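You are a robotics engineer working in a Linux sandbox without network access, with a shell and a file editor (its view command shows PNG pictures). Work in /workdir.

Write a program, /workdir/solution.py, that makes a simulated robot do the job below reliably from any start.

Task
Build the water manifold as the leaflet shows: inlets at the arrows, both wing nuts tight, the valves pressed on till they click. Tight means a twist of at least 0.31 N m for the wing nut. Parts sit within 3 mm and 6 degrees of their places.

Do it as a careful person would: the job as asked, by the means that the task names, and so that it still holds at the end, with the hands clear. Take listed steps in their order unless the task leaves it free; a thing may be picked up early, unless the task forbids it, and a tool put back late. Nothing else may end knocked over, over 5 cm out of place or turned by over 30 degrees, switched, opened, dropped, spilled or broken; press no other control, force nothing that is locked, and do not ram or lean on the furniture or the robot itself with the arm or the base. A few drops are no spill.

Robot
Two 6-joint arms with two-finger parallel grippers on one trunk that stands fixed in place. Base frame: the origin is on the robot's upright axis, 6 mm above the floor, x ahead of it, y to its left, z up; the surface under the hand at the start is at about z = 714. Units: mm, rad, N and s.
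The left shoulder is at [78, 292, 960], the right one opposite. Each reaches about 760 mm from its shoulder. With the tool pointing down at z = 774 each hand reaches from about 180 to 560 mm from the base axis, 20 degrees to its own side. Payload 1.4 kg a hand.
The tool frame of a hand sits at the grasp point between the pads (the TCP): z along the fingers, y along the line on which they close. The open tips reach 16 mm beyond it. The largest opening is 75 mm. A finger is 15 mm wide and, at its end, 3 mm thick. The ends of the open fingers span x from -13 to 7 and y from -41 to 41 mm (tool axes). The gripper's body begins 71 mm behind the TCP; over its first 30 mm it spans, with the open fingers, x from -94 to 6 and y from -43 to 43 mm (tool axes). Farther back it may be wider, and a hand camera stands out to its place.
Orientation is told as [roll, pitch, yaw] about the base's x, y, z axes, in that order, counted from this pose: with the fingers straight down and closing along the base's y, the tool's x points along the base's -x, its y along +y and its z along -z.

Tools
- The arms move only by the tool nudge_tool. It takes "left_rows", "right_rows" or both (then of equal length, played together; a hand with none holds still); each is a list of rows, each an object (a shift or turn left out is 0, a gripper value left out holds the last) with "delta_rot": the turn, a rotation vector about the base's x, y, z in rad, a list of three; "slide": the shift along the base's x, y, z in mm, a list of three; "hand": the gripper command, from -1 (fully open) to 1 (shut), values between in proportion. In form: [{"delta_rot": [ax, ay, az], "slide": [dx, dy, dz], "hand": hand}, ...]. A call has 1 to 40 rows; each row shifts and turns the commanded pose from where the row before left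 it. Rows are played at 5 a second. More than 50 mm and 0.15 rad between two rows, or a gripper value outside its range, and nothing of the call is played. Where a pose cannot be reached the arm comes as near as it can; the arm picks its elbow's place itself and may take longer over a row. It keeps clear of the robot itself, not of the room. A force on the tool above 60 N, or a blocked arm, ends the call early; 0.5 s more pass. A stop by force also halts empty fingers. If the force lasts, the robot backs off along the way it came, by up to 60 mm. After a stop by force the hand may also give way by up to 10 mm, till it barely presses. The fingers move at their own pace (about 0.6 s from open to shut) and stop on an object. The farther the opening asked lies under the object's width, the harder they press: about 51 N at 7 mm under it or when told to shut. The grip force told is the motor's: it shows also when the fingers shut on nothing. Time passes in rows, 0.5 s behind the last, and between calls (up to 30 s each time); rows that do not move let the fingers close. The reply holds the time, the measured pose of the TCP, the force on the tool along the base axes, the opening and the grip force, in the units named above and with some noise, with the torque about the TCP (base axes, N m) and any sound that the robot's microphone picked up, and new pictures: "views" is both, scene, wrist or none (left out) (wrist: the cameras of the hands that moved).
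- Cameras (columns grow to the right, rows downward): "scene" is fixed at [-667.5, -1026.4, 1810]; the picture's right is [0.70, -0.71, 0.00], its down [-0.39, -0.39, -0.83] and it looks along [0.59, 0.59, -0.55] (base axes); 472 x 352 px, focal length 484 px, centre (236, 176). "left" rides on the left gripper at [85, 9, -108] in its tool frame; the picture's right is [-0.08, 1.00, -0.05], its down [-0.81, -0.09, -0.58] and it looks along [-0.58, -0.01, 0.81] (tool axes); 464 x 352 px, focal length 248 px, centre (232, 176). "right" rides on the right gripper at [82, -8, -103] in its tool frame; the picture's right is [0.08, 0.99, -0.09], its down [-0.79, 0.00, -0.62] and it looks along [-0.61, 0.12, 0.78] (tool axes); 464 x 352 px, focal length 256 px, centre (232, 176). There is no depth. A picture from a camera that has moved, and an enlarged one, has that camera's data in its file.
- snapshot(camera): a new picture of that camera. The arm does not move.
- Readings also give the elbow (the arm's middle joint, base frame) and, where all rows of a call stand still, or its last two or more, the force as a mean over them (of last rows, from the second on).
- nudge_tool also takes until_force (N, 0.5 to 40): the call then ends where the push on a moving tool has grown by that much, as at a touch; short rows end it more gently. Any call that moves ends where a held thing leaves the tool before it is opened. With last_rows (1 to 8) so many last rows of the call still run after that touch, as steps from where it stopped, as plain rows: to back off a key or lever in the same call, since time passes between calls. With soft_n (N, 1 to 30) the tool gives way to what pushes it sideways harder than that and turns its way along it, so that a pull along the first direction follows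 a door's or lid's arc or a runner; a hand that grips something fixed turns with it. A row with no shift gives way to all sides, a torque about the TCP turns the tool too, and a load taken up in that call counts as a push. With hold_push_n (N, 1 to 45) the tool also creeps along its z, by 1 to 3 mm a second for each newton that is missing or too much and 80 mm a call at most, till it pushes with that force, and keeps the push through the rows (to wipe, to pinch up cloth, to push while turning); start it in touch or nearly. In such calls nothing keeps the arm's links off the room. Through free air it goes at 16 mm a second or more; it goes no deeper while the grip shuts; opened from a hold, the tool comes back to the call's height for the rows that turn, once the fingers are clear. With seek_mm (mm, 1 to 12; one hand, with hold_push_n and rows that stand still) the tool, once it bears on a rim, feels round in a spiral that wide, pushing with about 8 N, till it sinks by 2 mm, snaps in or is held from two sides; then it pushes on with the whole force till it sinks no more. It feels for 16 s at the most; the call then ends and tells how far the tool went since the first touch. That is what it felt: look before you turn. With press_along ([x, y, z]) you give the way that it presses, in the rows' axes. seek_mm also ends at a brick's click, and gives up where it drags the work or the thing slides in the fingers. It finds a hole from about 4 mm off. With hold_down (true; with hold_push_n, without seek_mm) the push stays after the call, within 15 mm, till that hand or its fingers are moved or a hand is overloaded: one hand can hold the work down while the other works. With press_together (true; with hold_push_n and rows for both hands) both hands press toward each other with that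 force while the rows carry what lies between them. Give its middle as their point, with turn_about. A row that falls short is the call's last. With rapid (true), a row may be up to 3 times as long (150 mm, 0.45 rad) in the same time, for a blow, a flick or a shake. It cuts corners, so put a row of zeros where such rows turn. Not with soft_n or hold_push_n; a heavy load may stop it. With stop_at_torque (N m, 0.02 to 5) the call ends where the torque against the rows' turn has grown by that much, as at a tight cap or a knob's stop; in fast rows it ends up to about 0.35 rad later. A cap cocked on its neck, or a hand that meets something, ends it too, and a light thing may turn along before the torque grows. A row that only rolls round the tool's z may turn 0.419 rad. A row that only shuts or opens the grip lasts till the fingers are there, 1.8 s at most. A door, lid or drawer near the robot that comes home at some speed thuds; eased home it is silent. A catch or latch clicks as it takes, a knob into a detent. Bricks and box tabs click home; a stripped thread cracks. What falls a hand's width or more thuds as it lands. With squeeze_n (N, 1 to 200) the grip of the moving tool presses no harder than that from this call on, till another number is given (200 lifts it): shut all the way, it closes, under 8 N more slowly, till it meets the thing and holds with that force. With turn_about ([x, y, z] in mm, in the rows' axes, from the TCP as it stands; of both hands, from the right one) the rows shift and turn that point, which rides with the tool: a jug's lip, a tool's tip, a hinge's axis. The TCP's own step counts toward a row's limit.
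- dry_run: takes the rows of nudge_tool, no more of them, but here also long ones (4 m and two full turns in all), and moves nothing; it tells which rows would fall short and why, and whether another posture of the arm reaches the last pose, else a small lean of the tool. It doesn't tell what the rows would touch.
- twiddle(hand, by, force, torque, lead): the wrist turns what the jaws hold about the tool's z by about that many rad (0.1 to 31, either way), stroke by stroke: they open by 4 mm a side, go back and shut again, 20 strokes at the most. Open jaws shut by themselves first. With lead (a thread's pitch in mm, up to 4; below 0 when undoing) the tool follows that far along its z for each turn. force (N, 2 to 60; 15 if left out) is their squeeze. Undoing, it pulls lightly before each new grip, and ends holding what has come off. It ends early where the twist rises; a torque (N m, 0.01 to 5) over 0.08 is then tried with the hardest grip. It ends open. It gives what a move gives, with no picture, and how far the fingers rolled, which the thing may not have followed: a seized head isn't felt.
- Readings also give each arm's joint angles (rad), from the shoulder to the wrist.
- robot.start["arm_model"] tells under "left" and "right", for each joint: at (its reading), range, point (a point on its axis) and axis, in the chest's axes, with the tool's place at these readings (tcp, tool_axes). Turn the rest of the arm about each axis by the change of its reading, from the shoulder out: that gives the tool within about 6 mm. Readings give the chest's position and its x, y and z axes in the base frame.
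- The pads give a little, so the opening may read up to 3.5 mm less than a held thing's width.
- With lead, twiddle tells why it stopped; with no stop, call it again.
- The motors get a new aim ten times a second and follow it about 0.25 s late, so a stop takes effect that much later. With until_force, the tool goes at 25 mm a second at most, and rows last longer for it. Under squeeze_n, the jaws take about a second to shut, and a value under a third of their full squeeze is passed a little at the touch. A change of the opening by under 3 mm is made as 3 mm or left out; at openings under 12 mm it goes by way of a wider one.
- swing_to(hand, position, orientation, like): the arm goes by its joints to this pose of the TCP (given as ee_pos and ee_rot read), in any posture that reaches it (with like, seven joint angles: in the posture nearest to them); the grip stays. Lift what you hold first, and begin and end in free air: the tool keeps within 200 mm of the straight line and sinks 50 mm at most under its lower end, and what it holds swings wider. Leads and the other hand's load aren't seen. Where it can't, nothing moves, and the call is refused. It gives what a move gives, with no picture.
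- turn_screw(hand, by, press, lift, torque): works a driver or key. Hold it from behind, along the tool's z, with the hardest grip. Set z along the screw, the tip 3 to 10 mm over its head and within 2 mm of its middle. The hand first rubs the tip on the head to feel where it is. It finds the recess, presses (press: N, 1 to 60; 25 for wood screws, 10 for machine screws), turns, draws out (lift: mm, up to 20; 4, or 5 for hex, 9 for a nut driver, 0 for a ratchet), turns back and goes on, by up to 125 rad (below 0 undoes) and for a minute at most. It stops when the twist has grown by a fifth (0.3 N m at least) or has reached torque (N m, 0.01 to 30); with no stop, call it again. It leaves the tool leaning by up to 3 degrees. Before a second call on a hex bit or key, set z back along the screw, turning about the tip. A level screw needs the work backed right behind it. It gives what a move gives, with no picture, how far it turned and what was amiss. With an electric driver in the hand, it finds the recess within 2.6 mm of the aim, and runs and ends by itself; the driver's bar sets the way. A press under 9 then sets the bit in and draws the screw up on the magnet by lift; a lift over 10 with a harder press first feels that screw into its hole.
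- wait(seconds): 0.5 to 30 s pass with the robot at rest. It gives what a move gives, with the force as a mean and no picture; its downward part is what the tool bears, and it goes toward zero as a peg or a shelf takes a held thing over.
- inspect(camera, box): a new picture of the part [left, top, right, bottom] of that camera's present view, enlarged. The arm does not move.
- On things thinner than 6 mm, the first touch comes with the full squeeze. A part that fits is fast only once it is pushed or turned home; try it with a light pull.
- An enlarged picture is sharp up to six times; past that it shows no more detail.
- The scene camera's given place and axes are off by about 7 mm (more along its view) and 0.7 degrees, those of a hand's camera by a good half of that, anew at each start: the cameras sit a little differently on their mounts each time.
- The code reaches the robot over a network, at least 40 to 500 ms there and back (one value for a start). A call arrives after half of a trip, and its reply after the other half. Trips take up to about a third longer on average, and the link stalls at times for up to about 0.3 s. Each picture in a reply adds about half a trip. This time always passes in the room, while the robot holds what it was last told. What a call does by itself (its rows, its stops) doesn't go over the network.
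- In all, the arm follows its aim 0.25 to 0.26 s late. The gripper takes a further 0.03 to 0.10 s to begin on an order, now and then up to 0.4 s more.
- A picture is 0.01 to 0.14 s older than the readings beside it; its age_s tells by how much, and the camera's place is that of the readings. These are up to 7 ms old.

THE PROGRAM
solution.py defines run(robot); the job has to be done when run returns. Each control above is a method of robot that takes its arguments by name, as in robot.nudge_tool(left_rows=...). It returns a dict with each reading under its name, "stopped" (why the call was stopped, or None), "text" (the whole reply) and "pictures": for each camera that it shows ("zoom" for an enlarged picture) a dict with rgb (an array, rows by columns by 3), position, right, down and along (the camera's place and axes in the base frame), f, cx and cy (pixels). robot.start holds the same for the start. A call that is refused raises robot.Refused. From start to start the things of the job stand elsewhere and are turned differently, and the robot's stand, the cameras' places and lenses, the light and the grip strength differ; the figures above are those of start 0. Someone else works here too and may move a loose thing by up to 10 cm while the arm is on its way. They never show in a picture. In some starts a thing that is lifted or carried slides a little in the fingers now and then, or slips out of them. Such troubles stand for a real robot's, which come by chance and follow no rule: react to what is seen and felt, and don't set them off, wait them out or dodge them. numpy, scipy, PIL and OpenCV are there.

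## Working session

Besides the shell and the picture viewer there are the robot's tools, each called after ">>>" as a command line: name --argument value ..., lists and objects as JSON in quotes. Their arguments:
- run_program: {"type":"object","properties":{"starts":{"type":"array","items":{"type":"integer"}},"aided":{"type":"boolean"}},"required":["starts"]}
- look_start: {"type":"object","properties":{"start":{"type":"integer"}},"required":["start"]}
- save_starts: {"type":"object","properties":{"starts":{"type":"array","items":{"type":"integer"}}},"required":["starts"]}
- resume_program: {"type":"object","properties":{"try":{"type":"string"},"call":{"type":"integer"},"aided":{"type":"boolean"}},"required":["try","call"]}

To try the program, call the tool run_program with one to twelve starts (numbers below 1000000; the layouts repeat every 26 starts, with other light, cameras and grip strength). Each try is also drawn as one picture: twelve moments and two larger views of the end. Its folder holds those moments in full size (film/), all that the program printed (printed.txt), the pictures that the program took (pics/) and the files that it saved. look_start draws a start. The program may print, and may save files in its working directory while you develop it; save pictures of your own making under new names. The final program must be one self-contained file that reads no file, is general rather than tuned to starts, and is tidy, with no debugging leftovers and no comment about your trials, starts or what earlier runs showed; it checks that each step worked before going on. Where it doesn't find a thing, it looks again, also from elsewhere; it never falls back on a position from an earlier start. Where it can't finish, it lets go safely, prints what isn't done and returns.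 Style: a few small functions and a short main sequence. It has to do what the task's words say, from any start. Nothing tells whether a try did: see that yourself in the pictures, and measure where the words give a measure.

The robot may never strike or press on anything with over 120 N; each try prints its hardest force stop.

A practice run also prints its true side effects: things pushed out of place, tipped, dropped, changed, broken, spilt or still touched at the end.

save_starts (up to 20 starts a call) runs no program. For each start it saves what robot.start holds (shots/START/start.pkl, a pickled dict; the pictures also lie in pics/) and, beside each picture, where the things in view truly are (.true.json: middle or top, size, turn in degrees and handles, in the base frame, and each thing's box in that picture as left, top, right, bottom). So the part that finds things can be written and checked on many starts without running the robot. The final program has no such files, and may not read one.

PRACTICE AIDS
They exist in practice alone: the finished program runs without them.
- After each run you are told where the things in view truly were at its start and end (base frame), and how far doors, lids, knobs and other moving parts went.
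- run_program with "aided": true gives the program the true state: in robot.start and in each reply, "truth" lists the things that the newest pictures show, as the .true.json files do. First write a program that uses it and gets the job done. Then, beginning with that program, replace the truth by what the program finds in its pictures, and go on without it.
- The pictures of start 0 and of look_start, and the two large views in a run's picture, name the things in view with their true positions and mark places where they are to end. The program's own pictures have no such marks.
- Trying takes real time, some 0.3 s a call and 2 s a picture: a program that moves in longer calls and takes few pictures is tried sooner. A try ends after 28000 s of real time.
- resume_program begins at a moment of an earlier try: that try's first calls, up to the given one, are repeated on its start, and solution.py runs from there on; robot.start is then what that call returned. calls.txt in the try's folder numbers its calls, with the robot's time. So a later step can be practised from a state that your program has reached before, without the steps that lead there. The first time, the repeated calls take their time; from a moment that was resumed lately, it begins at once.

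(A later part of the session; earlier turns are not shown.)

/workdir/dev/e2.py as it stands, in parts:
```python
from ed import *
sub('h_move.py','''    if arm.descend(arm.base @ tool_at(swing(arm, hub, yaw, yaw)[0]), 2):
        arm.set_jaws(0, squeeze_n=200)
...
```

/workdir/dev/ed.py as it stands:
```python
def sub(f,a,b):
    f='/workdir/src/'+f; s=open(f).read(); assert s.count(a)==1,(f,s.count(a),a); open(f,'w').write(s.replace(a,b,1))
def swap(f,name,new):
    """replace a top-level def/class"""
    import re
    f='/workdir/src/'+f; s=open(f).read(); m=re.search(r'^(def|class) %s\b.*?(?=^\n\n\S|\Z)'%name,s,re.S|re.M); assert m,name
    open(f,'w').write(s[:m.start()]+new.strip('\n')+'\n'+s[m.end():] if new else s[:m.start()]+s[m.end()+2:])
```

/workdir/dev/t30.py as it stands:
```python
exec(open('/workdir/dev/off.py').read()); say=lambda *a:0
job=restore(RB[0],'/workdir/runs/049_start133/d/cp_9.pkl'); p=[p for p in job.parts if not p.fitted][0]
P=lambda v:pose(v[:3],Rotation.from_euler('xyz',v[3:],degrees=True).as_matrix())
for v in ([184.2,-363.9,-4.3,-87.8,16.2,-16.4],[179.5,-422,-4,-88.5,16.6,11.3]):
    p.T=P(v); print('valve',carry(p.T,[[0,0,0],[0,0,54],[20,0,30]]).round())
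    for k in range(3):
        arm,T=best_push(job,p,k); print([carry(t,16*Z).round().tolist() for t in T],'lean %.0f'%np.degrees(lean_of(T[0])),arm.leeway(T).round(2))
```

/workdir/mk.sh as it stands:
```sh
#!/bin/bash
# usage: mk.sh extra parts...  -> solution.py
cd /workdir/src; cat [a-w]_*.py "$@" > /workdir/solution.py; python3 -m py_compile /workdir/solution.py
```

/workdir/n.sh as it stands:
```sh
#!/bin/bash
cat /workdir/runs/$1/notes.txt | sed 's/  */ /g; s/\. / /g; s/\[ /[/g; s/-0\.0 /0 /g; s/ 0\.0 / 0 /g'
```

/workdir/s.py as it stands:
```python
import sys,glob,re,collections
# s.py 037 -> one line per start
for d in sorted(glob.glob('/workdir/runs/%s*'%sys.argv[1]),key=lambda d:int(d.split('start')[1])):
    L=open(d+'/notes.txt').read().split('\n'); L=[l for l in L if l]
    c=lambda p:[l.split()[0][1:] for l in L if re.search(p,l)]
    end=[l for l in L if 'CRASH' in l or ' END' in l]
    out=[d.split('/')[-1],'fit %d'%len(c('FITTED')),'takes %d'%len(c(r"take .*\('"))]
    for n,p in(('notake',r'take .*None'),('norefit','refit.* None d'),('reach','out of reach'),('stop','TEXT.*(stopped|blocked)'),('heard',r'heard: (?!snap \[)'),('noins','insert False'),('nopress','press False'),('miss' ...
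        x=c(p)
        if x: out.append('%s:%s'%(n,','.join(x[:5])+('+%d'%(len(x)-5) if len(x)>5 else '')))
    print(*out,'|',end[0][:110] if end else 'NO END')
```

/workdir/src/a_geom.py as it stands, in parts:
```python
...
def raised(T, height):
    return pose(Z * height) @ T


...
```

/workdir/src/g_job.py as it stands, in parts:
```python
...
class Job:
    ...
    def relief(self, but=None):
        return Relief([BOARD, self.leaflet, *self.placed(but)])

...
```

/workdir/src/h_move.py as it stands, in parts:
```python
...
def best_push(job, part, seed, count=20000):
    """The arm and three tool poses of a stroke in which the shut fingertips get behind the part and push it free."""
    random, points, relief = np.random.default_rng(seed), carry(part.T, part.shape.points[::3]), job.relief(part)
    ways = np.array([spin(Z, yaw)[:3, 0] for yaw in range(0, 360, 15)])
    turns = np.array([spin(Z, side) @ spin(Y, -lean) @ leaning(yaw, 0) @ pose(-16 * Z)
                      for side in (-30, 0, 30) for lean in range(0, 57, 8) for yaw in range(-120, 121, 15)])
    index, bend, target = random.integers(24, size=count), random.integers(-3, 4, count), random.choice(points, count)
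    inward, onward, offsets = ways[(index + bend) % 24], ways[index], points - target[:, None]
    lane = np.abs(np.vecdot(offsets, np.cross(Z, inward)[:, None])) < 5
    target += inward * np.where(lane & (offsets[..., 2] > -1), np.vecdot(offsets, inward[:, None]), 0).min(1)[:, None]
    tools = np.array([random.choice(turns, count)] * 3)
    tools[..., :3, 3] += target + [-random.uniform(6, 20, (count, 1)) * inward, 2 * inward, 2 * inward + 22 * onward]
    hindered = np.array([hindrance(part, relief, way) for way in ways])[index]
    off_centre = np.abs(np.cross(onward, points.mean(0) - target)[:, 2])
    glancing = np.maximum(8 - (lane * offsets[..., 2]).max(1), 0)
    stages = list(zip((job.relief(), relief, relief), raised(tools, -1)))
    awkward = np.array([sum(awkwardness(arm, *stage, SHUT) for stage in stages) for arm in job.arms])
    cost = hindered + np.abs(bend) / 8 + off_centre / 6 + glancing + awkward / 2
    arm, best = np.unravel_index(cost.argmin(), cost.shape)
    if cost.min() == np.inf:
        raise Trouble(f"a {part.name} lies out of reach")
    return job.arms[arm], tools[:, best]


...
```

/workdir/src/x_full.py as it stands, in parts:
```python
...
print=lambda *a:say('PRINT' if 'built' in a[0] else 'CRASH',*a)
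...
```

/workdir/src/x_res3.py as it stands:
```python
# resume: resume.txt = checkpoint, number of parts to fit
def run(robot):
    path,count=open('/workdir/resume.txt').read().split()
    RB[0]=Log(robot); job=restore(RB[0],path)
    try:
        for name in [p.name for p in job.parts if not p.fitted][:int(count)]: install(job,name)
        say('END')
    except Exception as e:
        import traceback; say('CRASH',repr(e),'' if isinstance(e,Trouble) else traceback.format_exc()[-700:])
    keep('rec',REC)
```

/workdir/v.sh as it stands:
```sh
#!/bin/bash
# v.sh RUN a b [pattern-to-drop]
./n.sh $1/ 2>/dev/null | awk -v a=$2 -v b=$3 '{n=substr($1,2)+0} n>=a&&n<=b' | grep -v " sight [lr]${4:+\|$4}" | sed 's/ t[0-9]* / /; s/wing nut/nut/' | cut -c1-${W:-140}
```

```bash
cd /workdir/dev && python3 - <<'E'
from ed import *
sub('h_move.py',"""    stages = list(zip((job.relief(), relief, relief), raised(tools, -1)))
""","""    stages = [(job.relief(), raised(tools[0], 12)), *((relief, stage) for stage in raised(tools, -1))]
""")
sub('h_move.py',"off_centre / 6 + glancing + awkward / 2","off_centre / 4 + glancing + awkward / 3")
E
cd .. && ./mk.sh x_dbg.py x_full.py x_res3.py && sed -i 's/for v in (.*/for v in ([192.5,-368.4,-4.3,-89,16.2,-16.4],[179.5,-422,-4,-88.5,16.6,11.3],[185.3,-303.5,-4.5,-89,18.0,-36.0],[203.6,-364.6,2.0,-87.9,16.2,-15.0]):/' dev/t30.py && time python3 dev/t30.py 2>&1 | tail -20
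```

```text
[[216.0, -349.0, 1.0], [209.0, -342.0, 1.0], [188.0, -336.0, 1.0]] lean 56 [0.26 0.27 0.28]
[[218.0, -351.0, -3.0], [208.0, -351.0, -3.0], [187.0, -345.0, -3.0]] lean 48 [0.15 0.25 0.25]
valve [[ 180. -422.   -4.]
 [ 169. -369.   -3.]
 [ 193. -389.   -9.]]
[[206.0, -389.0, -10.0], [194.0, -389.0, -10.0], [173.0, -395.0, -10.0]] lean 48 [0.09 0.34 0.57]
[[214.0, -392.0, -10.0], [195.0, -392.0, -10.0], [173.0, -392.0, -10.0]] lean 56 [0.18 0.2  0.2 ]
[[197.0, -392.0, -1.0], [184.0, -388.0, -1.0], [165.0, -399.0, -1.0]] lean 48 [0.25 0.47 0.67]
valve [[ 185. -304.   -4.]
 [ 217. -260.   -4.]
 [ 218. -291.  -10.]]
[[205.0, -307.0, -2.0], [197.0, -304.0, -2.0], [177.0, -315.0, -2.0]] lean 48 [0.26 0.27 0.25]
[[208.0, -311.0, -6.0], [196.0, -305.0, -6.0], [175.0, -299.0, -6.0]] lean 48 [0.19 0.27 0.28]
[[222.0, -286.0, 0.0], [210.0, -292.0, 0.0], [189.0, -287.0, 0.0]] lean 56 [0.17 0.39 0.6 ]
valve [[ 204. -365.    2.]
 [ 218. -313.    4.]
 [ 230. -341.   -3.]]
[[237.0, -320.0, 5.0], [228.0, -329.0, 5.0], [213.0, -344.0, 5.0]] lean 56 [0.05 0.29 0.41]
[[226.0, -345.0, 8.0], [220.0, -338.0, 8.0], [199.0, -333.0, 8.0]] lean 56 [0.14 0.28 0.28]
[[226.0, -356.0, 5.0], [226.0, -340.0, 5.0], [210.0, -325.0, 5.0]] lean 56 [0.12 0.18 0.46]
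real	0m10.843s
user	0m9.831s
sys	0m1.210s
```

>>> resume_program --try "049_start133" --call 1421

```text
start 133: the program ran to its end; ended at 3561 s after 175 calls; force stops 0; side effects: none; picture: runs/053_start133/film.png
truly, at the start (base frame, mm): red manifold bar middle [511.0, 264.0, 760.0], turned -174.0 degrees; blue manifold bar middle [555.0, -144.0, 760.0], turned -174.0 degrees; clamp strap middle [531.0, 322.0, 749.0], turned 98.0 degrees; clamp strap middle [601.0, -193.0, 749.0], turned 90.0 degrees; wing nut middle [415.0, 373.0, 743.0], turned 152.0 degrees; wing nut middle [529.0, -249.0, 743.0], turned -143.0 degrees; red valve middle [539.0, 443.0, 731.0], turned -79.0 degrees; red valve middle [583.0, 453.0, 737.0], turned 124.0 degrees; blue valve middle [603.0, -230.0, 763.0], turned -80.0 degrees; blue valve middle [765.0, -256.0, 731.0], turned 163.0 degrees; work light middle [334.0, -637.0, 890.0], turned -38.0 degrees; manifold backboard middle [533.0, 60.0, 771.0], turned -84.0 degrees; manifold job board middle [533.0, 60.0, 734.0], turned -84.0 degrees
truly, at the end (base frame, mm): red manifold bar middle [568.0, 68.0, 783.0], turned -85.0 degrees; blue manifold bar middle [485.0, 62.0, 783.0], turned -85.0 degrees; clamp strap middle [519.0, 152.0, 790.0], turned 94.0 degrees; clamp strap middle [534.0, -37.0, 790.0], turned 95.0 degrees; wing nut middle [519.0, 152.0, 804.0], turned -67.0 degrees; red valve middle [560.0, 104.0, 820.0], turned -85.0 degrees; red valve middle [567.0, 14.0, 820.0], turned -86.0 degrees; blue valve middle [484.0, 9.0, 820.0], turned -85.0 degrees; blue valve middle [477.0, 99.0, 820.0], turned -86.0 degrees; manifold backboard middle [527.0, 57.0, 771.0], turned -85.0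 degrees; manifold job board middle [527.0, 57.0, 734.0], turned -85.0 degrees; manifold leaflet middle [810.0, 94.0, 854.0], turned -85.0 degrees; work light middle [334.0, -637.0, 890.0], turned -38.0 degrees
```

```bash
cd /workdir && W=150 ./v.sh 053_start133 1421 1700 "sight\|TEXT\|plan \|refit" | head -40; mkdir -p old/src_053 && cp src/*.py old/src_053/; ./mk.sh x_dbg.py x_full.py; python3 -c "
for n in range(156,190): print(n,n%26,end=' | ')"
```

```text
#1421 PUSH blue valve [184.2 -363.9 -4.3 -87.8 16.2 -16.4] [195.2 -359.4 8.1 133.0 -11.1 79.8] [172.5 -334.9 8.1 133.0 -11.1 79.8]
#1435 search blue valve [174.2 -347.1 -0.4 -88.4 17.2 -17.1] 0.86 vis 1.00
#1435 PUSH blue valve [174.2 -347.1 -4.3 -88.4 17.2 -17.1] [201.4 -332.8 5.5 133.0 11.1 70.2] [172.4 -311.9 5.5 133.0 11.1 70.2]
#1447 search blue valve [143.5 -327.8 0.2 -88.3 17.6 -15.8] 0.76 vis 0.99
#1450 take blue valve None
#1451 PUSH blue valve [134.6 -329.8 -3.5 -88.1 16.8 -16.2] [136.3 -267.3 14.2 -157.2 33.8 -113.0] [136.3 -304.6 14.2 -157.2 33.8 -113.0]
#1465 search blue valve [147.6 -339.6 -0.7 -87.7 17.7 -19.9] 0.77 vis 1.00
#1468 take blue valve None
#1469 PUSH blue valve [141.7 -348.2 -4.3 -88.1 17.0 -20.6] [157.0 -280.7 6.8 141.0 9.6 71.6] [147.4 -316.3 6.8 141.0 9.6 71.6]
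#1481 search blue valve [154.4 -358.3 -2.2 -87.1 17.1 -19.2] 0.80 vis 1.00
#1481 PUSH blue valve [154.4 -358.3 -4.3 -87.1 17.1 -19.2] [182.1 -329.3 9.8 -141.9 31.7 -93.8] [149.6 -340.3 9.8 -141.9 31.7 -93.8]
#1495 search blue valve [142.7 -371.7 -0.5 -87.4 17.6 -0.4] 0.88 vis 0.97
#1495 PUSH blue valve [142.7 -371.7 -4.3 -87.4 17.6 -0.4] [146.2 -306.4 10.4 -148.9 7.9 -72.8] [140.5 -345.3 10.4 -148.9 7.9 -72.8]
#1512 search blue valve [146.4 -404.0 1.7 -88.3 17.5 2.6] 0.88 vis 1.00
#1522 take blue valve ('right', '[-9.3 -9.3 29.1 -169.8 90.0 -124.8]', 21.6, 20.3, '[136.5 -377.2 53.4 -151.5 0.1 -88.8]')
#1524 dest [-82.2 -306.7 10.7 -87.9 17.0 10.6] 2260 9.8
#1527 dest [-82.2 -306.7 10.7 -87.9 17.0 10.6] 2260 9.8
#1529 lower [5.2 -0.4 2.5 -0.4 -1.1 -0.2] [-3.3 -1.2 3.1]
#1544 take blue valve ('right', '[-4.6 -7.9 52.0 -179.7 49.9 -119.8]', 23.8, 23.0, '[-95.9 -250.1 65.8 -164.7 -36.8 -89.4]')
#1546 dest [-156.7 -10.8 -14.9 0 0.0 30.0] 327 4.5
#1549 dest [-156.7 -10.8 -14.9 0 0.0 30.0] 327 4.5
#1551 lower [-0.7 -1.0 0.5 0 0.4 -0.4] [-0.2 -1.7 0.3]
#1566 take blue valve ('left', '[0.9 0.9 55.9 180.0 0 45.0]', 23.8, 22.8, '[-162.2 -14.5 83.4 179.9 0.1 74.4]')
#1568 dest [-42.0 45.0 58.5 0 0.0 180.0] -1 0.0
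#1571 dest [-42.0 45.0 58.5 0 0.0 180.0] -1 0.0
#1580 lower [-0.6 0.1 -0.4 -0.1 -0.1 -0.0] [7 -2.2 0.5]
#1580 insert True [-0.6 0.1 -0.4 -0.1 -0.1 -0.0]
#1584 faces True 22.6 [-0.1 -0.1 0.3 -0.1 -0.2 0.0]
#1586 bear -26 [-0.4 1.6 -2.4 0.5 0.1 -0.0] [0.2 0.1 9.3] 22.6
#1587 bear -31 [-0.4 1.5 -2.4 0.5 0.1 -0.0] [0.3 0.7 12.7] 22.6
#1588 bear -36 [-0.4 1.5 -2.4 0.5 0.1 -0.0] [2.6 0.2 13 ] 22.6
#1589 bear -41 [0.3 1.5 -2.8 0.8 0.5 -0.0] [-0.1 0.3 10.3] 22.8
#1590 press True [-42.7 47.4 56.1 -0.7 -0.2 -180.0]
#1596 FITTED blue valve
#1596 END
156 0 | 157 1 | 158 2 | 159 3 | 160 4 | 161 5 | 162 6 | 163 7 | 164 8 | 165 9 | 166 10 | 167 11 | 168 12 | 169 13 | 170 14 | 171 15 | 172 16 | 173 17 | 174 18 | 175 19 | 176 20 | 177 21 | 178 22 | 179 23 | 180 24 | 181 25 | 182 0 | 183 1 | 184 2 | 185 3 | 186 4 | 187 5 | 188 6 | 189 7 | 
```

>>> run_program --starts '[156,157,159,161,162,163,165,166,171,173,175,177]'

```text
start 156: the program ran to its end; ended at 2121 s after 1021 calls; force stops 0; side effects: none; picture: runs/054_start156/film.png
truly, at the start (base frame, mm): red manifold bar middle [402.0, 173.0, 752.0], turned -178.0 degrees; blue manifold bar middle [415.0, -237.0, 752.0], turned -178.0 degrees; clamp strap middle [426.0, 224.0, 742.0], turned 89.0 degrees; clamp strap middle [455.0, -297.0, 742.0], turned 93.0 degrees; wing nut middle [288.0, 261.0, 736.0], turned -115.0 degrees; wing nut middle [318.0, -321.0, 736.0], turned -37.0 degrees; red valve middle [340.0, 352.0, 724.0], turned -89.0 degrees; red valve middle [457.0, 287.0, 739.0], turned 143.0 degrees; blue valve middle [472.0, -338.0, 756.0], turned -80.0 degrees; blue valve middle [639.0, -352.0, 724.0], turned 6.0 degrees; manifold backboard middle [409.0, -32.0, 763.0], turned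 -88.0 degrees; manifold job board middle [409.0, -32.0, 726.0], turned -88.0 degrees
truly, at the end (base frame, mm): red manifold bar middle [451.0, -22.0, 775.0], turned -88.0 degrees; blue manifold bar middle [367.0, -24.0, 775.0], turned -88.0 degrees; clamp strap middle [406.0, 64.0, 782.0], turned 91.0 degrees; clamp strap middle [413.0, -126.0, 782.0], turned 91.0 degrees; wing nut middle [406.0, 64.0, 797.0], turned 117.0 degrees; wing nut middle [412.0, -126.0, 797.0], turned 0.0 degrees; red valve middle [445.0, 15.0, 813.0], turned -89.0 degrees; red valve middle [447.0, -75.0, 813.0], turned -89.0 degrees; blue valve middle [363.0, -77.0, 813.0], turned -89.0 degrees; blue valve middle [361.0, 13.0, 813.0], turned -89.0 degrees

start 157: the program ran to its end; ended at 2297 s after 1142 calls; force stops 0; side effects: none; picture: runs/054_start157/film.png
truly, at the start (base frame, mm): red manifold bar middle [489.0, 123.0, 750.0], turned -177.0 degrees; blue manifold bar middle [512.0, -286.0, 750.0], turned -177.0 degrees; clamp strap middle [530.0, 195.0, 740.0], turned 81.0 degrees; clamp strap middle [560.0, -340.0, 740.0], turned -95.0 degrees; wing nut middle [393.0, -363.0, 734.0], turned -30.0 degrees; red valve middle [505.0, 279.0, 736.0], turned 57.0 degrees; red valve middle [560.0, 305.0, 725.0], turned 127.0 degrees; blue valve middle [552.0, -384.0, 754.0], turned -70.0 degrees; blue valve middle [610.0, -380.0, 754.0], turned -99.0 degrees; work light middle [266.0, -767.0, 881.0], turned -41.0 degrees
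truly, at the end (base frame, mm): red manifold bar middle [543.0, -71.0, 773.0], turned -87.0 degrees; blue manifold bar middle [459.0, -76.0, 773.0], turned -87.0 degrees; clamp strap middle [495.0, 13.0, 780.0], turned 93.0 degrees; clamp strap middle [507.0, -177.0, 780.0], turned -87.0 degrees; wing nut middle [496.0, 13.0, 795.0], turned -51.0 degrees; wing nut middle [506.0, -177.0, 795.0], turned 66.0 degrees; red valve middle [541.0, -125.0, 811.0], turned -87.0 degrees; red valve middle [536.0, -35.0, 811.0], turned -88.0 degrees; blue valve middle [457.0, -129.0, 811.0], turned -87.0 degrees; blue valve middle [452.0, -39.0, 811.0], turned -86.0 degrees

start 159: the program ran to its end; ended at 2636 s after 1310 calls; force stops 0; side effects: none; picture: runs/054_start159/film.png
truly, at the start (base frame, mm): red manifold bar middle [511.0, 264.0, 760.0], turned -174.0 degrees; blue manifold bar middle [555.0, -144.0, 760.0], turned -174.0 degrees; clamp strap middle [531.0, 322.0, 749.0], turned 98.0 degrees; clamp strap middle [601.0, -193.0, 749.0], turned 90.0 degrees; wing nut middle [416.0, 373.0, 743.0], turned 152.0 degrees; wing nut middle [529.0, -249.0, 743.0], turned -143.0 degrees; red valve middle [539.0, 442.0, 731.0], turned -83.0 degrees; red valve middle [588.0, 454.0, 737.0], turned 118.0 degrees; blue valve middle [603.0, -230.0, 763.0], turned -80.0 degrees; blue valve middle [757.0, -256.0, 731.0], turned 160.0 degrees; work light middle [334.0, -637.0, 890.0], turned -38.0 degrees; manifold backboard middle [533.0, 60.0, 771.0], turned -84.0 degrees; manifold job board middle [533.0, 60.0, 734.0], turned -84.0 degrees
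truly, at the end (base frame, mm): red manifold bar middle [573.0, 72.0, 783.0], turned -84.0 degrees; blue manifold bar middle [489.0, 64.0, 783.0], turned -84.0 degrees; clamp strap middle [521.0, 154.0, 790.0], turned 96.0 degrees; clamp strap middle [541.0, -35.0, 790.0], turned 96.0 degrees; wing nut middle [522.0, 154.0, 804.0], turned -29.0 degrees; wing nut middle [542.0, -35.0, 804.0], turned -88.0 degrees; red valve middle [564.0, 109.0, 820.0], turned -84.0 degrees; red valve middle [574.0, 19.0, 820.0], turned -84.0 degrees; blue valve middle [490.0, 10.0, 820.0], turned -84.0 degrees; blue valve middle [481.0, 100.0, 820.0], turned -84.0 degrees; work light middle [334.0, -637.0, 890.0], turned -38.0 degrees
truly, parts that move: work light switch turns from -25 (shut) to 25 (open) degrees: 25 at the start, 25 to 25 on the way, 25 at the end

start 161: the program ran to its end; ended at 2398 s after 1226 calls; force stops 0; side effects: none; picture: runs/054_start161/film.png
truly, at the start (base frame, mm): red manifold bar middle [520.0, 107.0, 765.0], turned 179.0 degrees; blue manifold bar middle [511.0, -303.0, 765.0], turned 179.0 degrees; clamp strap middle [567.0, 155.0, 755.0], turned 81.0 degrees; clamp strap middle [555.0, -361.0, 755.0], turned -77.0 degrees; wing nut middle [454.0, 213.0, 749.0], turned 8.0 degrees; wing nut middle [425.0, -355.0, 749.0], turned 127.0 degrees; red valve middle [495.0, 299.0, 737.0], turned 176.0 degrees; red valve middle [584.0, 226.0, 752.0], turned 178.0 degrees; blue valve middle [549.0, -398.0, 769.0], turned -77.0 degrees; blue valve middle [670.0, -408.0, 737.0], turned -19.0 degrees; work light middle [229.0, -764.0, 895.0], turned -45.0 degrees; manifold backboard middle [516.0, -98.0, 776.0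], turned -91.0 degrees
truly, at the end (base frame, mm): red manifold bar middle [557.0, -89.0, 788.0], turned -91.0 degrees; blue manifold bar middle [473.0, -89.0, 788.0], turned -91.0 degrees; clamp strap middle [516.0, -2.0, 795.0], turned 89.0 degrees; clamp strap middle [514.0, -193.0, 795.0], turned -91.0 degrees; wing nut middle [517.0, -2.0, 810.0], turned 24.0 degrees; wing nut middle [513.0, -192.0, 810.0], turned 2.0 degrees; red valve middle [553.0, -52.0, 826.0], turned -92.0 degrees; red valve middle [551.0, -142.0, 826.0], turned -91.0 degrees; blue valve middle [467.0, -142.0, 826.0], turned -92.0 degrees; blue valve middle [469.0, -52.0, 826.0], turned -93.0 degrees
truly, parts that move: work light switch turns from -25 (shut) to 25 (open) degrees: 25 at the start, 25 to 25 on the way, 25 at the end

start 162: the program ran to its end; ended at 2115 s after 1102 calls; force stops 0; side effects: none; picture: runs/054_start162/film.png
truly, at the start (base frame, mm): red manifold bar middle [410.0, 222.0, 752.0], turned -175.0 degrees; blue manifold bar middle [444.0, -186.0, 752.0], turned -175.0 degrees; clamp strap middle [446.0, 276.0, 742.0], turned -76.0 degrees; clamp strap middle [500.0, -227.0, 742.0], turned 96.0 degrees; wing nut middle [287.0, 323.0, 736.0], turned -103.0 degrees; wing nut middle [394.0, -252.0, 736.0], turned 143.0 degrees; red valve middle [411.0, 325.0, 739.0], turned 37.0 degrees; red valve middle [500.0, 403.0, 725.0], turned -74.0 degrees; blue valve middle [499.0, -282.0, 756.0], turned -63.0 degrees; blue valve middle [533.0, -390.0, 724.0], turned 74.0 degrees; manifold backboard middle [427.0, 18.0, 764.0], turned -85.0 degrees; manifold job board middle [427.0, 18.0, 726.0], turned -85.0 degrees;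 work light middle [210.0, -673.0, 883.0], turned -39.0 degrees; work light battery middle [124.0, -782.0, 1029.0], turned -39.0 degrees; manifold leaflet middle [681.0, 152.0, 847.0], turned -85.0 degrees
truly, at the end (base frame, mm): red manifold bar middle [469.0, 29.0, 775.0], turned -85.0 degrees; blue manifold bar middle [386.0, 23.0, 775.0], turned -85.0 degrees; clamp strap middle [422.0, 113.0, 783.0], turned -86.0 degrees; clamp strap middle [436.0, -76.0, 783.0], turned 94.0 degrees; wing nut middle [421.0, 113.0, 797.0], turned 138.0 degrees; wing nut middle [436.0, -76.0, 797.0], turned 118.0 degrees; red valve middle [469.0, -25.0, 813.0], turned -84.0 degrees; red valve middle [462.0, 65.0, 813.0], turned -87.0 degrees; blue valve middle [386.0, -30.0, 813.0], turned -85.0 degrees; blue valve middle [378.0, 59.0, 813.0], turned -84.0 degrees; work light battery middle [124.0, -782.0, 1029.0], turned -39.0 degrees; work light middle [210.0, -673.0, 883.0], turned -39.0 degrees

start 163: the program ran to its end; ended at 3059 s after 1292 calls; force stops 0; side effects: none; picture: runs/054_start163/film.png
truly, at the start (base frame, mm): red manifold bar middle [528.0, 140.0, 756.0], turned -175.0 degrees; blue manifold bar middle [564.0, -269.0, 756.0], turned -175.0 degrees; clamp strap middle [565.0, 219.0, 742.0], turned 129.0 degrees; clamp strap middle [618.0, -311.0, 745.0], turned 96.0 degrees; wing nut middle [407.0, 257.0, 740.0], turned -41.0 degrees; red valve middle [482.0, 334.0, 727.0], turned 163.0 degrees; red valve middle [544.0, 350.0, 727.0], turned -68.0 degrees; blue valve middle [585.0, -402.0, 759.0], turned -70.0 degrees; blue valve middle [685.0, -438.0, 727.0], turned -89.0 degrees; work light middle [333.0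, -757.0, 886.0], turned -39.0 degrees
truly, at the end (base frame, mm): red manifold bar middle [586.0, -53.0, 779.0], turned -85.0 degrees; blue manifold bar middle [502.0, -62.0, 779.0], turned -85.0 degrees; clamp strap middle [536.0, 30.0, 786.0], turned 95.0 degrees; clamp strap middle [554.0, -160.0, 786.0], turned 95.0 degrees; wing nut middle [537.0, 29.0, 800.0], turned 102.0 degrees; wing nut middle [553.0, -160.0, 800.0], turned -25.0 degrees; red valve middle [577.0, -17.0, 816.0], turned -86.0 degrees; red valve middle [585.0, -106.0, 816.0], turned -85.0 degrees; blue valve middle [502.0, -115.0, 816.0], turned -85.0 degrees; blue valve middle [494.0, -25.0, 816.0], turned -85.0 degrees; work light switch middle [319.0, -774.0, 1064.0], turned to 25.0 degrees (shut -25.0, open 25.0)
truly, parts that move: work light switch turns from -25 (shut) to 25 (open) degrees: 25 at the start, 25 to 25 on the way, 25 at the end

start 165: the program ran to its end; ended at 2318 s after 1191 calls; force stops 0; side effects: none; picture: runs/054_start165/film.png
truly, at the start (base frame, mm): red manifold bar middle [526.0, -217.0, 750.0], turned -178.0 degrees; blue manifold bar middle [512.0, 192.0, 750.0], turned -178.0 degrees; clamp strap middle [533.0, 255.0, 739.0], turned 102.0 degrees; clamp strap middle [573.0, -273.0, 739.0], turned -88.0 degrees; wing nut middle [439.0, 370.0, 718.0], turned -59.0 degrees; wing nut middle [496.0, -351.0, 736.0], turned -147.0 degrees; red valve middle [534.0, 388.0, 721.0], turned -51.0 degrees; red valve middle [595.0, 372.0, 721.0], turned -119.0 degrees; blue valve middle [560.0, -333.0, 753.0], turned -88.0 degrees; blue valve middle [681.0, -329.0, 729.0], turned 62.0 degrees; work light middle [269.0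, -693.0, 880.0], turned -42.0 degrees
truly, at the end (base frame, mm): red manifold bar middle [561.0, -5.0, 772.0], turned -88.0 degrees; blue manifold bar middle [477.0, -6.0, 772.0], turned -88.0 degrees; clamp strap middle [515.0, 82.0, 780.0], turned 92.0 degrees; clamp strap middle [521.0, -108.0, 780.0], turned -88.0 degrees; wing nut middle [516.0, 82.0, 794.0], turned -59.0 degrees; wing nut middle [522.0, -108.0, 794.0], turned 77.0 degrees; red valve middle [555.0, 32.0, 810.0], turned -88.0 degrees; red valve middle [558.0, -58.0, 810.0], turned -88.0 degrees; blue valve middle [474.0, -59.0, 810.0], turned -88.0 degrees; blue valve middle [471.0, 31.0, 810.0], turned -88.0 degrees; work light middle [269.0, -693.0, 880.0], turned -42.0 degrees
truly, parts that move: work light switch turns from -25 (shut) to 25 (open) degrees: 25 at the start, 25 to 25 on the way, 25 at the end

start 166: the program ran to its end; ended at 2508 s after 1370 calls; force stops 0; side effects: none; picture: runs/054_start166/film.png
truly, at the start (base frame, mm): red manifold bar middle [516.0, 119.0, 753.0], turned 177.0 degrees; blue manifold bar middle [495.0, -290.0, 753.0], turned 177.0 degrees; clamp strap middle [561.0, 164.0, 743.0], turned 95.0 degrees; clamp strap middle [516.0, -347.0, 743.0], turned 89.0 degrees; wing nut middle [460.0, 258.0, 737.0], turned 101.0 degrees; wing nut middle [418.0, -329.0, 737.0], turned 164.0 degrees; red valve middle [553.0, 214.0, 742.0], turned 62.0 degrees; red valve middle [600.0, 305.0, 725.0], turned 151.0 degrees; blue valve middle [515.0, -424.0, 757.0], turned -104.0 degrees; blue valve middle [588.0, -396.0, 757.0], turned -83.0 degrees; manifold backboard middle [506.0, -86.0, 765.0], turned -93.0 degrees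; manifold job board middle [506.0, -86.0, 727.0], turned -93.0 degrees
truly, at the end (base frame, mm): red manifold bar middle [547.0, -79.0, 776.0], turned -93.0 degrees; blue manifold bar middle [463.0, -76.0, 776.0], turned -93.0 degrees; clamp strap middle [509.0, 10.0, 784.0], turned 87.0 degrees; clamp strap middle [500.0, -180.0, 784.0], turned 87.0 degrees; wing nut middle [510.0, 10.0, 798.0], turned -71.0 degrees; wing nut middle [500.0, -180.0, 798.0], turned 59.0 degrees; red valve middle [544.0, -42.0, 814.0], turned -89.0 degrees; red valve middle [539.0, -132.0, 814.0], turned -94.0 degrees; blue valve middle [455.0, -129.0, 814.0], turned -90.0 degrees; blue valve middle [460.0, -39.0, 814.0], turned -91.0 degrees

start 171: the program ran to its end; ended at 2657 s after 1169 calls; force stops 0; side effects: none; picture: runs/054_start171/film.png
truly, at the start (base frame, mm): red manifold bar middle [483.0, 174.0, 758.0], turned -178.0 degrees; blue manifold bar middle [498.0, -236.0, 758.0], turned -178.0 degrees; clamp strap middle [524.0, 257.0, 744.0], turned 85.0 degrees; clamp strap middle [549.0, -304.0, 747.0], turned 89.0 degrees; wing nut middle [474.0, 344.0, 727.0], turned -7.0 degrees; wing nut middle [414.0, -331.0, 742.0], turned -161.0 degrees; red valve middle [532.0, 357.0, 729.0], turned -138.0 degrees; red valve middle [617.0, 361.0, 729.0], turned -107.0 degrees; blue valve middle [533.0, -352.0, 761.0], turned -88.0 degrees; blue valve middle [611.0, -375.0, 748.0], turned -143.0 degrees; work light middle [243.0, -712.0, 888.0], turned -42.0 degrees; manifold backboard middle [491.0, -31.0, 769.0], turned -88.0 degrees; manifold job board middle [491.0, -31.0, 732.0], turned -88.0 degrees
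truly, at the end (base frame, mm): red manifold bar middle [533.0, -21.0, 781.0], turned -88.0 degrees; blue manifold bar middle [449.0, -24.0, 781.0], turned -88.0 degrees; clamp strap middle [488.0, 64.0, 788.0], turned 92.0 degrees; clamp strap middle [494.0, -126.0, 788.0], turned 92.0 degrees; wing nut middle [488.0, 64.0, 803.0], turned -41.0 degrees; wing nut middle [494.0, -126.0, 803.0], turned -168.0 degrees; red valve middle [527.0, 16.0, 818.0], turned -88.0 degrees; red valve middle [530.0, -74.0, 818.0], turned -88.0 degrees; blue valve middle [446.0, -77.0, 818.0], turned -89.0 degrees; blue valve middle [442.0, 13.0, 818.0], turned -87.0 degrees; work light middle [243.0, -712.0, 888.0], turned -42.0 degrees

start 173: the program ran to its end; ended at 2307 s after 1139 calls; force stops 0; side effects: none; picture: runs/054_start173/film.png
truly, at the start (base frame, mm): red manifold bar middle [525.0, -258.0, 761.0], turned 175.0 degrees; blue manifold bar middle [545.0, 151.0, 761.0], turned 173.0 degrees; clamp strap middle [606.0, 198.0, 751.0], turned 80.0 degrees; clamp strap middle [568.0, -311.0, 751.0], turned -98.0 degrees; red valve middle [538.0, 261.0, 750.0], turned -150.0 degrees; red valve middle [654.0, 237.0, 748.0], turned 10.0 degrees; blue valve middle [515.0, -381.0, 765.0], turned -111.0 degrees; blue valve middle [614.0, -384.0, 765.0], turned -95.0 degrees; work light middle [210.0, -697.0, 891.0], turned -49.0 degrees; work light battery middle [106.0, -789.0, 1038.0], turned -49.0 degrees
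truly, at the end (base frame, mm): red manifold bar middle [587.0, -52.0, 784.0], turned -96.0 degrees; blue manifold bar middle [503.0, -42.0, 784.0], turned -96.0 degrees; clamp strap middle [553.0, 40.0, 791.0], turned 84.0 degrees; clamp strap middle [534.0, -149.0, 791.0], turned -96.0 degrees; wing nut middle [553.0, 40.0, 806.0], turned -134.0 degrees; wing nut middle [535.0, -149.0, 806.0], turned -12.0 degrees; red valve middle [577.0, -104.0, 822.0], turned -96.0 degrees; red valve middle [586.0, -14.0, 822.0], turned -97.0 degrees; blue valve middle [493.0, -94.0, 822.0], turned -95.0 degrees; blue valve middle [502.0, -5.0, 822.0], turned -95.0 degrees; work light middle [210.0, -697.0, 891.0], turned -49.0 degrees

start 175: the program ran to its end; ended at 2197 s after 1016 calls; force stops 0; side effects: none; picture: runs/054_start175/film.png
truly, at the start (base frame, mm): red manifold bar middle [454.0, 276.0, 768.0], turned -178.0 degrees; blue manifold bar middle [467.0, -133.0, 768.0], turned -178.0 degrees; clamp strap middle [500.0, 349.0, 758.0], turned 100.0 degrees; clamp strap middle [514.0, -189.0, 758.0], turned -88.0 degrees; wing nut middle [382.0, 461.0, 737.0], turned -119.0 degrees; wing nut middle [360.0, -199.0, 752.0], turned 145.0 degrees; red valve middle [402.0, 372.0, 755.0], turned -135.0 degrees; red valve middle [467.0, 490.0, 740.0], turned 27.0 degrees; blue valve middle [472.0, -245.0, 772.0], turned -97.0 degrees; blue valve middle [590.0, -298.0, 748.0], turned -55.0 degrees; work light middle [209.0, -608.0, 898.0], turned -42.0 degrees
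truly, at the end (base frame, mm): red manifold bar middle [502.0, 81.0, 791.0], turned -88.0 degrees; blue manifold bar middle [418.0, 79.0, 791.0], turned -88.0 degrees; clamp strap middle [456.0, 167.0, 798.0], turned 92.0 degrees; clamp strap middle [462.0, -23.0, 798.0], turned -88.0 degrees; wing nut middle [457.0, 167.0, 813.0], turned -77.0 degrees; wing nut middle [463.0, -23.0, 813.0], turned 6.0 degrees; red valve middle [496.0, 118.0, 829.0], turned -89.0 degrees; red valve middle [499.0, 28.0, 829.0], turned -88.0 degrees; blue valve middle [414.0, 25.0, 829.0], turned -85.0 degrees; blue valve middle [411.0, 116.0, 829.0], turned -89.0 degrees; work light middle [209.0, -608.0, 898.0], turned -42.0 degrees

start 177: the program ran to its end; ended at 2628 s after 1177 calls; force stops 0; side effects: none; picture: runs/054_start177/film.png
truly, at the start (base frame, mm): red manifold bar middle [469.0, -320.0, 756.0], turned 1.0 degrees; blue manifold bar middle [460.0, 90.0, 756.0], turned 1.0 degrees; clamp strap middle [509.0, 140.0, 746.0], turned -97.0 degrees; clamp strap middle [515.0, -376.0, 746.0], turned -89.0 degrees; wing nut middle [383.0, 276.0, 725.0], turned 180.0 degrees; wing nut middle [398.0, -411.0, 740.0], turned -151.0 degrees; red valve middle [490.0, 273.0, 728.0], turned 83.0 degrees; red valve middle [567.0, 270.0, 728.0], turned -56.0 degrees; blue valve middle [496.0, -407.0, 760.0], turned -100.0 degrees; blue valve middle [589.0, -485.0, 738.0], turned -52.0 degrees; work light middle [207.0, -792.0, 887.0], turned -43.0 degrees
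truly, at the end (base frame, mm): red manifold bar middle [507.0, -105.0, 779.0], turned -89.0 degrees; blue manifold bar middle [423.0, -106.0, 779.0], turned -89.0 degrees; clamp strap middle [463.0, -19.0, 787.0], turned -89.0 degrees; clamp strap middle [467.0, -209.0, 787.0], turned -89.0 degrees; wing nut middle [463.0, -19.0, 801.0], turned -38.0 degrees; wing nut middle [467.0, -209.0, 801.0], turned 78.0 degrees; red valve middle [504.0, -158.0, 817.0], turned -89.0 degrees; red valve middle [502.0, -68.0, 817.0], turned -86.0 degrees; blue valve middle [419.0, -159.0, 817.0], turned -89.0 degrees; blue valve middle [417.0, -69.0, 817.0], turned -89.0 degrees
truly, parts that move: work light switch turns from -25 (shut) to 25 (open) degrees: 25 at the start, 25 to 25 on the way, 25 at the end
```

```bash
cd /workdir && python3 s.py 054
```

```text
054_start156 fit 10 takes 18 notake:954 stop:210 slip:210 | #1021 t2121 END
054_start157 fit 10 takes 17 norefit:238 stop:627 slip:627 | #1142 t2297 END
054_start159 fit 10 takes 19 notake:919 norefit:216,219,273 stop:838 miss:625 slip:838 | #1310 t2636 END
054_start161 fit 10 takes 17 norefit:630 noins:601 miss:720,807,908 | #1226 t2398 END
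054_start162 fit 10 takes 21 stop:250,520 slip:250,520 | #1102 t2115 END
054_start163 fit 10 takes 17 norefit:88 stop:331 miss:471,486,501,829,1005 slip:331 | #1292 t3059 END
054_start165 fit 10 takes 17 reach:601,1118 stop:140 slip:140 | #1191 t2318 END
054_start166 fit 10 takes 17 notake:1065 stop:169,295,594,1312 miss:669,698,779,815,865+6 slip:169,295,594,1312 | #1370 t2508 END
054_start171 fit 10 takes 17 notake:1082 noins:190 | #1169 t2657 END
054_start173 fit 10 takes 18 notake:965 norefit:55,623,626 stop:293 miss:472 slip:293 | #1139 t2307 END
054_start175 fit 10 takes 15 norefit:190,191,764 stop:210 slip:210 | #1016 t2197 END
054_start177 fit 10 takes 18 | #1177 t2628 END
```

View /workdir/runs/054_start177/film.png

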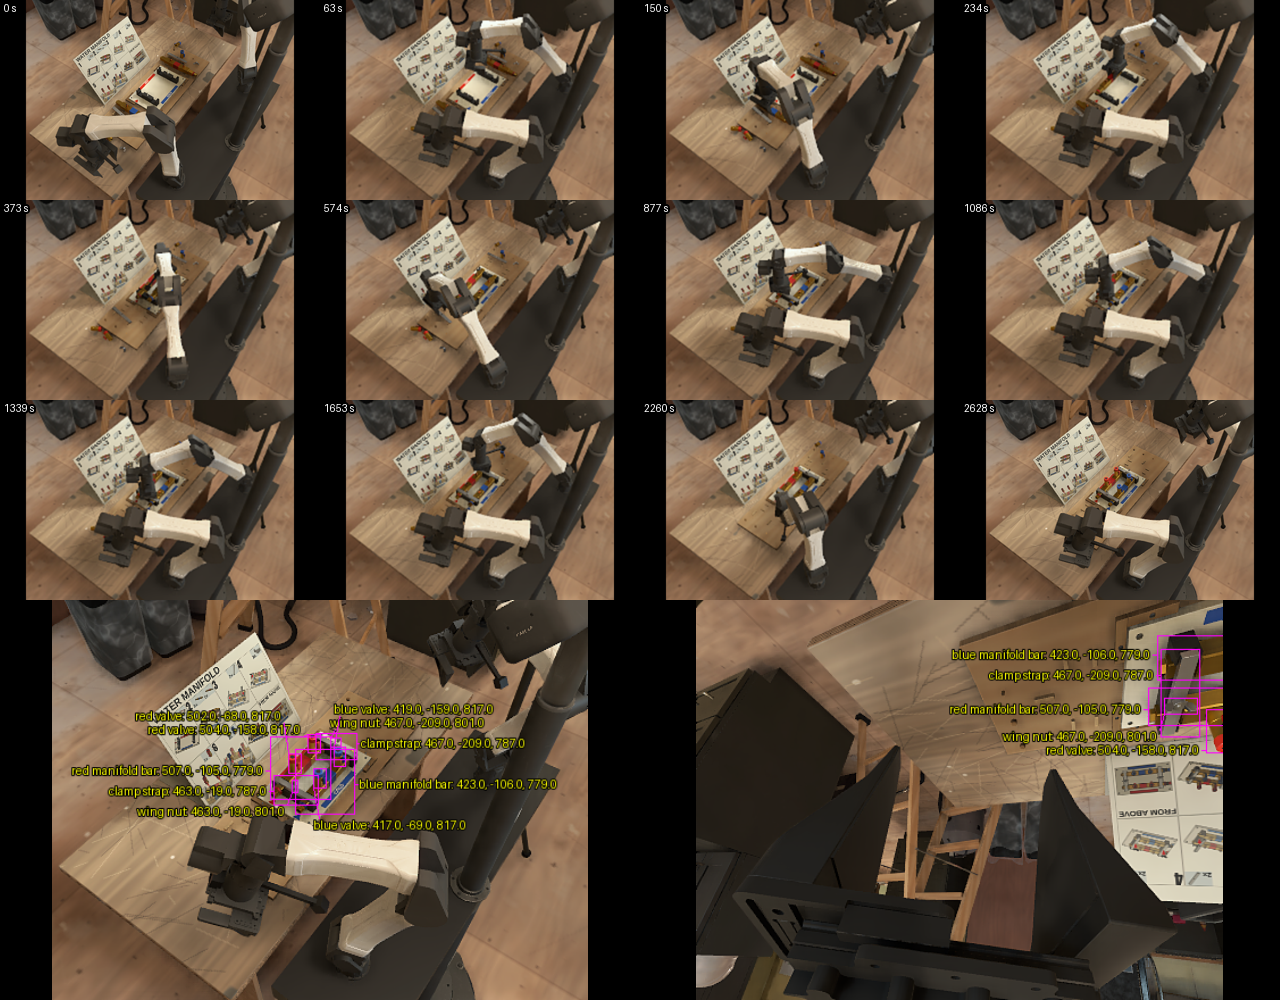

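```bash
cd /workdir && for p in 156:210 157:627 159:838 162:250 162:520 163:331 165:140 166:169 166:295 166:594 166:1312 173:293 175:210; do s=${p%:*}; n=${p#*:}; echo "== $p"; W=170 ./v.sh 054_start$s $((n-7)) $((n+4)) "sight\|plan \|refit" | head -7; done
```

```text
== 156:210
#204 dest [-104.8 -206.5 2.2 22.0 0 180.0] 1184 3.9
#208 dest [-104.8 -206.5 2.2 22.0 0 180.0] 1184 3.9
#210 TEXT stopped in row 8 (right hand): the held thing left the tool []
== 157:627
#620 take nut ('left', '[-2.9 8.9 16.3 180.0 53.9 108.1]', 36.0, 34.5, '[-87.8 247.0 60.3 -179.9 -35.1 48.3]')
#622 dest [-110.4 213.1 1.2 14.4 4.3 -9.5] 1324 3.9
#625 dest [-110.4 213.1 1.2 14.4 4.3 -9.5] 1324 3.9
#627 TEXT stopped in row 8 (left hand): the held thing left the tool []
== 159:838
#835 take red valve ('left', '[-3.4 5.8 59.0 -179.5 -50.1 -60.5]', 23.8, 23.1, '[20.2 388.2 49.8 -164.9 36.7 -175.1]')
#837 dest [-105.0 250.2 0.1 0 0.0 120.0] 174 5.2
#838 TEXT stopped in row 27 (left hand): the held thing left the tool []
== 162:250
#243 take nut ('right', '[2.7 11.0 15.9 -180.0 57.2 76.5]', 36.0, 34.3, '[-52.3 -265.6 55.2 179.7 -30.6 -131.6]')
#245 dest [3.3 -213.6 1.3 15.0 0 90.0] 656 3.5
#248 dest [3.3 -213.6 1.3 15.0 0 90.0] 656 3.5
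#250 TEXT stopped in row 7 (right hand): the held thing left the tool []
== 162:520
#517 take nut ('left', '[-3.1 9.1 10.9 2.7 -81.9 105.9]', 36.0, 34.3, '[-114.7 314.6 60.5 179.9 -9.8 162.4]')
#519 dest [-92.3 237.7 7.3 90.0 18.0 -170.0] 918 14.3
#520 TEXT stopped in row 12 (left hand): the held thing left the tool []
== 163:331
#325 dest [-82.9 263.7 1.2 14.4 4.3 110.5] 1058 4.2
#328 dest [-82.9 263.7 1.2 14.4 4.3 110.5] 1058 4.2
#331 TEXT stopped in row 5 (left hand): the held thing left the tool []
== 165:140
#140 TEXT stopped in row 9 (left hand): the held thing left the tool []
== 166:169
#169 TEXT stopped in row 7 (right hand): the held thing left the tool []
== 166:295
#288 take nut ('right', '[2.7 10.3 16.2 -179.9 56.8 75.1]', 36.0, 34.6, '[-74.9 -244.0 56.7 179.8 -30.1 -104.2]')
#290 dest [-104.9 -215.2 1.3 15.0 0 180.0] 957 3.6
#293 dest [-104.9 -215.2 1.3 15.0 0 180.0] 957 3.6
#295 TEXT stopped in row 8 (right hand): the held thing left the tool []
== 166:594
#587 take nut ('left', '[3.1 10.6 12.2 179.7 74.2 73.6]', 36.0, 34.1, '[-63.3 343.1 56.1 179.7 -15.7 -166.4]')
#589 dest [-104.2 245.5 3.1 28.9 -8.3 17.9] 808 5.1
#592 dest [-104.2 245.5 3.1 28.9 -8.3 17.9] 808 5.1
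#594 TEXT stopped in row 8 (left hand): the held thing left the tool []
== 166:1312
#1312 TEXT stopped in row 7 (right hand): the held thing left the tool []
== 173:293
#293 TEXT stopped in row 4 (right hand): the held thing left the tool []
== 175:210
#203 take nut ('left', '[-0.7 7.6 14.1 -179.1 60.8 95.4]', 36.0, 34.3, '[-80.1 406.2 48.2 179.9 -24.9 -30.8]')
#205 dest [-100.0 290.6 2.2 22.0 0 130.0] 1197 4.1
#208 dest [-100.0 290.6 2.2 22.0 0 130.0] 1197 4.1
#210 TEXT stopped in row 8 (left hand): the held thing left the tool []
```

```bash
cd /workdir && for p in 165:140 166:169 166:1312 173:293; do s=${p%:*}; n=${p#*:}; echo "== $p"; W=170 ./v.sh 054_start$s $((n-14)) $((n+8)) "sight\|plan " | head -9; done; echo; W=100 ./v.sh 054_start166 640 1000 "sight\|plan \|refit" | awk '{printf "%s | ", $0}' | cut -c1-2500
```

```text
== 165:140
#129 refit red bar [-42.1 0.5 24.1 0.4 -0.3 89.9] d [0.4 0.3 0 0.3 0.3 0.0] 0.84
#134 refit red bar [-43.4 -0.7 23.8 1.0 0.2 90.2] d [-1.5 -1.2 -0.3 -0.5 1.0 0.3] 0.75
#140 TEXT stopped in row 9 (left hand): the held thing left the tool []
#147 search red bar [-42.1 0.3 24.0 0.8 0.2 89.8] 0.84 vis 0.93
== 166:169
#160 refit blue bar [-42.6 -0.3 23.5 0.1 -0.5 89.8] d [0.1 0.2 -0.2 0.6 0.1 -0.2] 0.90
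#160 FITTED blue bar
#163 refit strap [25.4 -262.5 7.9 -0.4 0.8 -178.1] d [0.6 -0.8 0.9 0.4 0.4 0.0] 0.96
#169 TEXT stopped in row 7 (right hand): the held thing left the tool []
#176 search strap [25.9 -262.2 7.6 -2.6 -0.9 1.1] 0.94 vis 1.00
== 166:1312
#1298 refit blue valve [-42.2 -46.3 58.1 -0.1 0.2 -178.3] d [0.8 0.1 3.0 0.4 -0.3 1.8] 1.00
#1298 FITTED blue valve
#1301 refit blue valve [104.4 -308.9 0.3 0.2 0 -169.8] d [2.6 -3.5 0.2 0.1 -0.2 -0.1] 0.97
#1312 TEXT stopped in row 7 (right hand): the held thing left the tool []
#1319 search blue valve [112.8 -306.1 -0.1 0.1 -0.2 -169.9] 0.95 vis 1.00
== 173:293
#283 refit strap [0.8 95.3 51.3 1.2 1.3 -179.7] d [2.4 -0.1 1.6 -1.3 -1.6 0.4] 0.82
#283 FITTED strap
#288 refit nut [-40.9 -274.4 8.1 91.0 -17.2 -74.2] d [0.1 -0.9 0 -8.7 1.4 -4.0] 0.79
#293 TEXT stopped in row 4 (right hand): the held thing left the tool []
#300 search nut [-40.3 -272.7 5.3 95.1 -14.1 -66.0] 0.84 vis 0.93

#654 stroke 64>-90 0.03 13.3 z 66.9 | #669 descend failed [-2.3 1.1 -4.6 0.3 0.7 -0.0] | #669 stroke 96>96 None 31.2 z 66.2 | #683 stroke 96>-90 0.07 13.3 z 66.0 | #698 descend failed [-1.0 0.7 -4.2 0.2 0.5 0.1] | #698 stroke 94>94 None 31.2 z 65.5 | #712 stroke 94>-90 0.06 13.3 z 65.1 | #731 stroke 95>-90 0.07 13.5 z 64.5 | #745 stroke 94>-90 0.03 13.5 z 63.8 | #764 stroke 95>-90 0.04 13.5 z 63.2 | #779 descend failed [-1.8 0.4 -4.0 0.1 0.3 -0.1] | #779 stroke 93>93 None 30.4 z 62.2 | #800 stroke 95>-90 0.08 13.5 z 61.6 | #815 descend failed [-2.9 1.6 -4.0 0.3 0.9 0.0] | #815 stroke 94>94 None 30.4 z 62.1 | #836 stroke 94>-90 0.06 13.5 z 62.2 | #850 stroke 94>-90 0.07 13.3 z 61.5 | #865 descend failed [-2.5 0.7 -2.4 0.1 0.6 -0.0] | #865 stroke 95>95 None 31.2 z 61.2 | #880 descend failed [-0.4 0.7 -3.1 0.1 0.3 0.0] | #880 stroke 95>95 None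 31.2 z 60.8 | #895 descend failed [-2.5 1.2 -5.1 0.2 0.5 -0.0] | #895 stroke 95>95 None 31.2 z 60.8 | #914 descend failed [-2.3 0.5 -4.0 0.3 0.6 0.1] | #914 stroke 95>95 None 30.9 z 60.7 | #930 stroke 95>-90 0.1 13.5 z 60.8 | #951 stroke 96>-90 0.08 13.5 z 61.2 | #970 stroke 95>-90 0.09 13.3 z 60.9 | #985 descend failed [2.6 -1.3 -3.3 -0.1 -0.3 0.0] | #985 stroke 96>96 None 31.2 z 60.5 | #1000 descend failed [-2.4 1.5 -3.9 0.4 0.8 0.0] | #1000 stroke 95>95 None 31.2 z 60.2 | 
```

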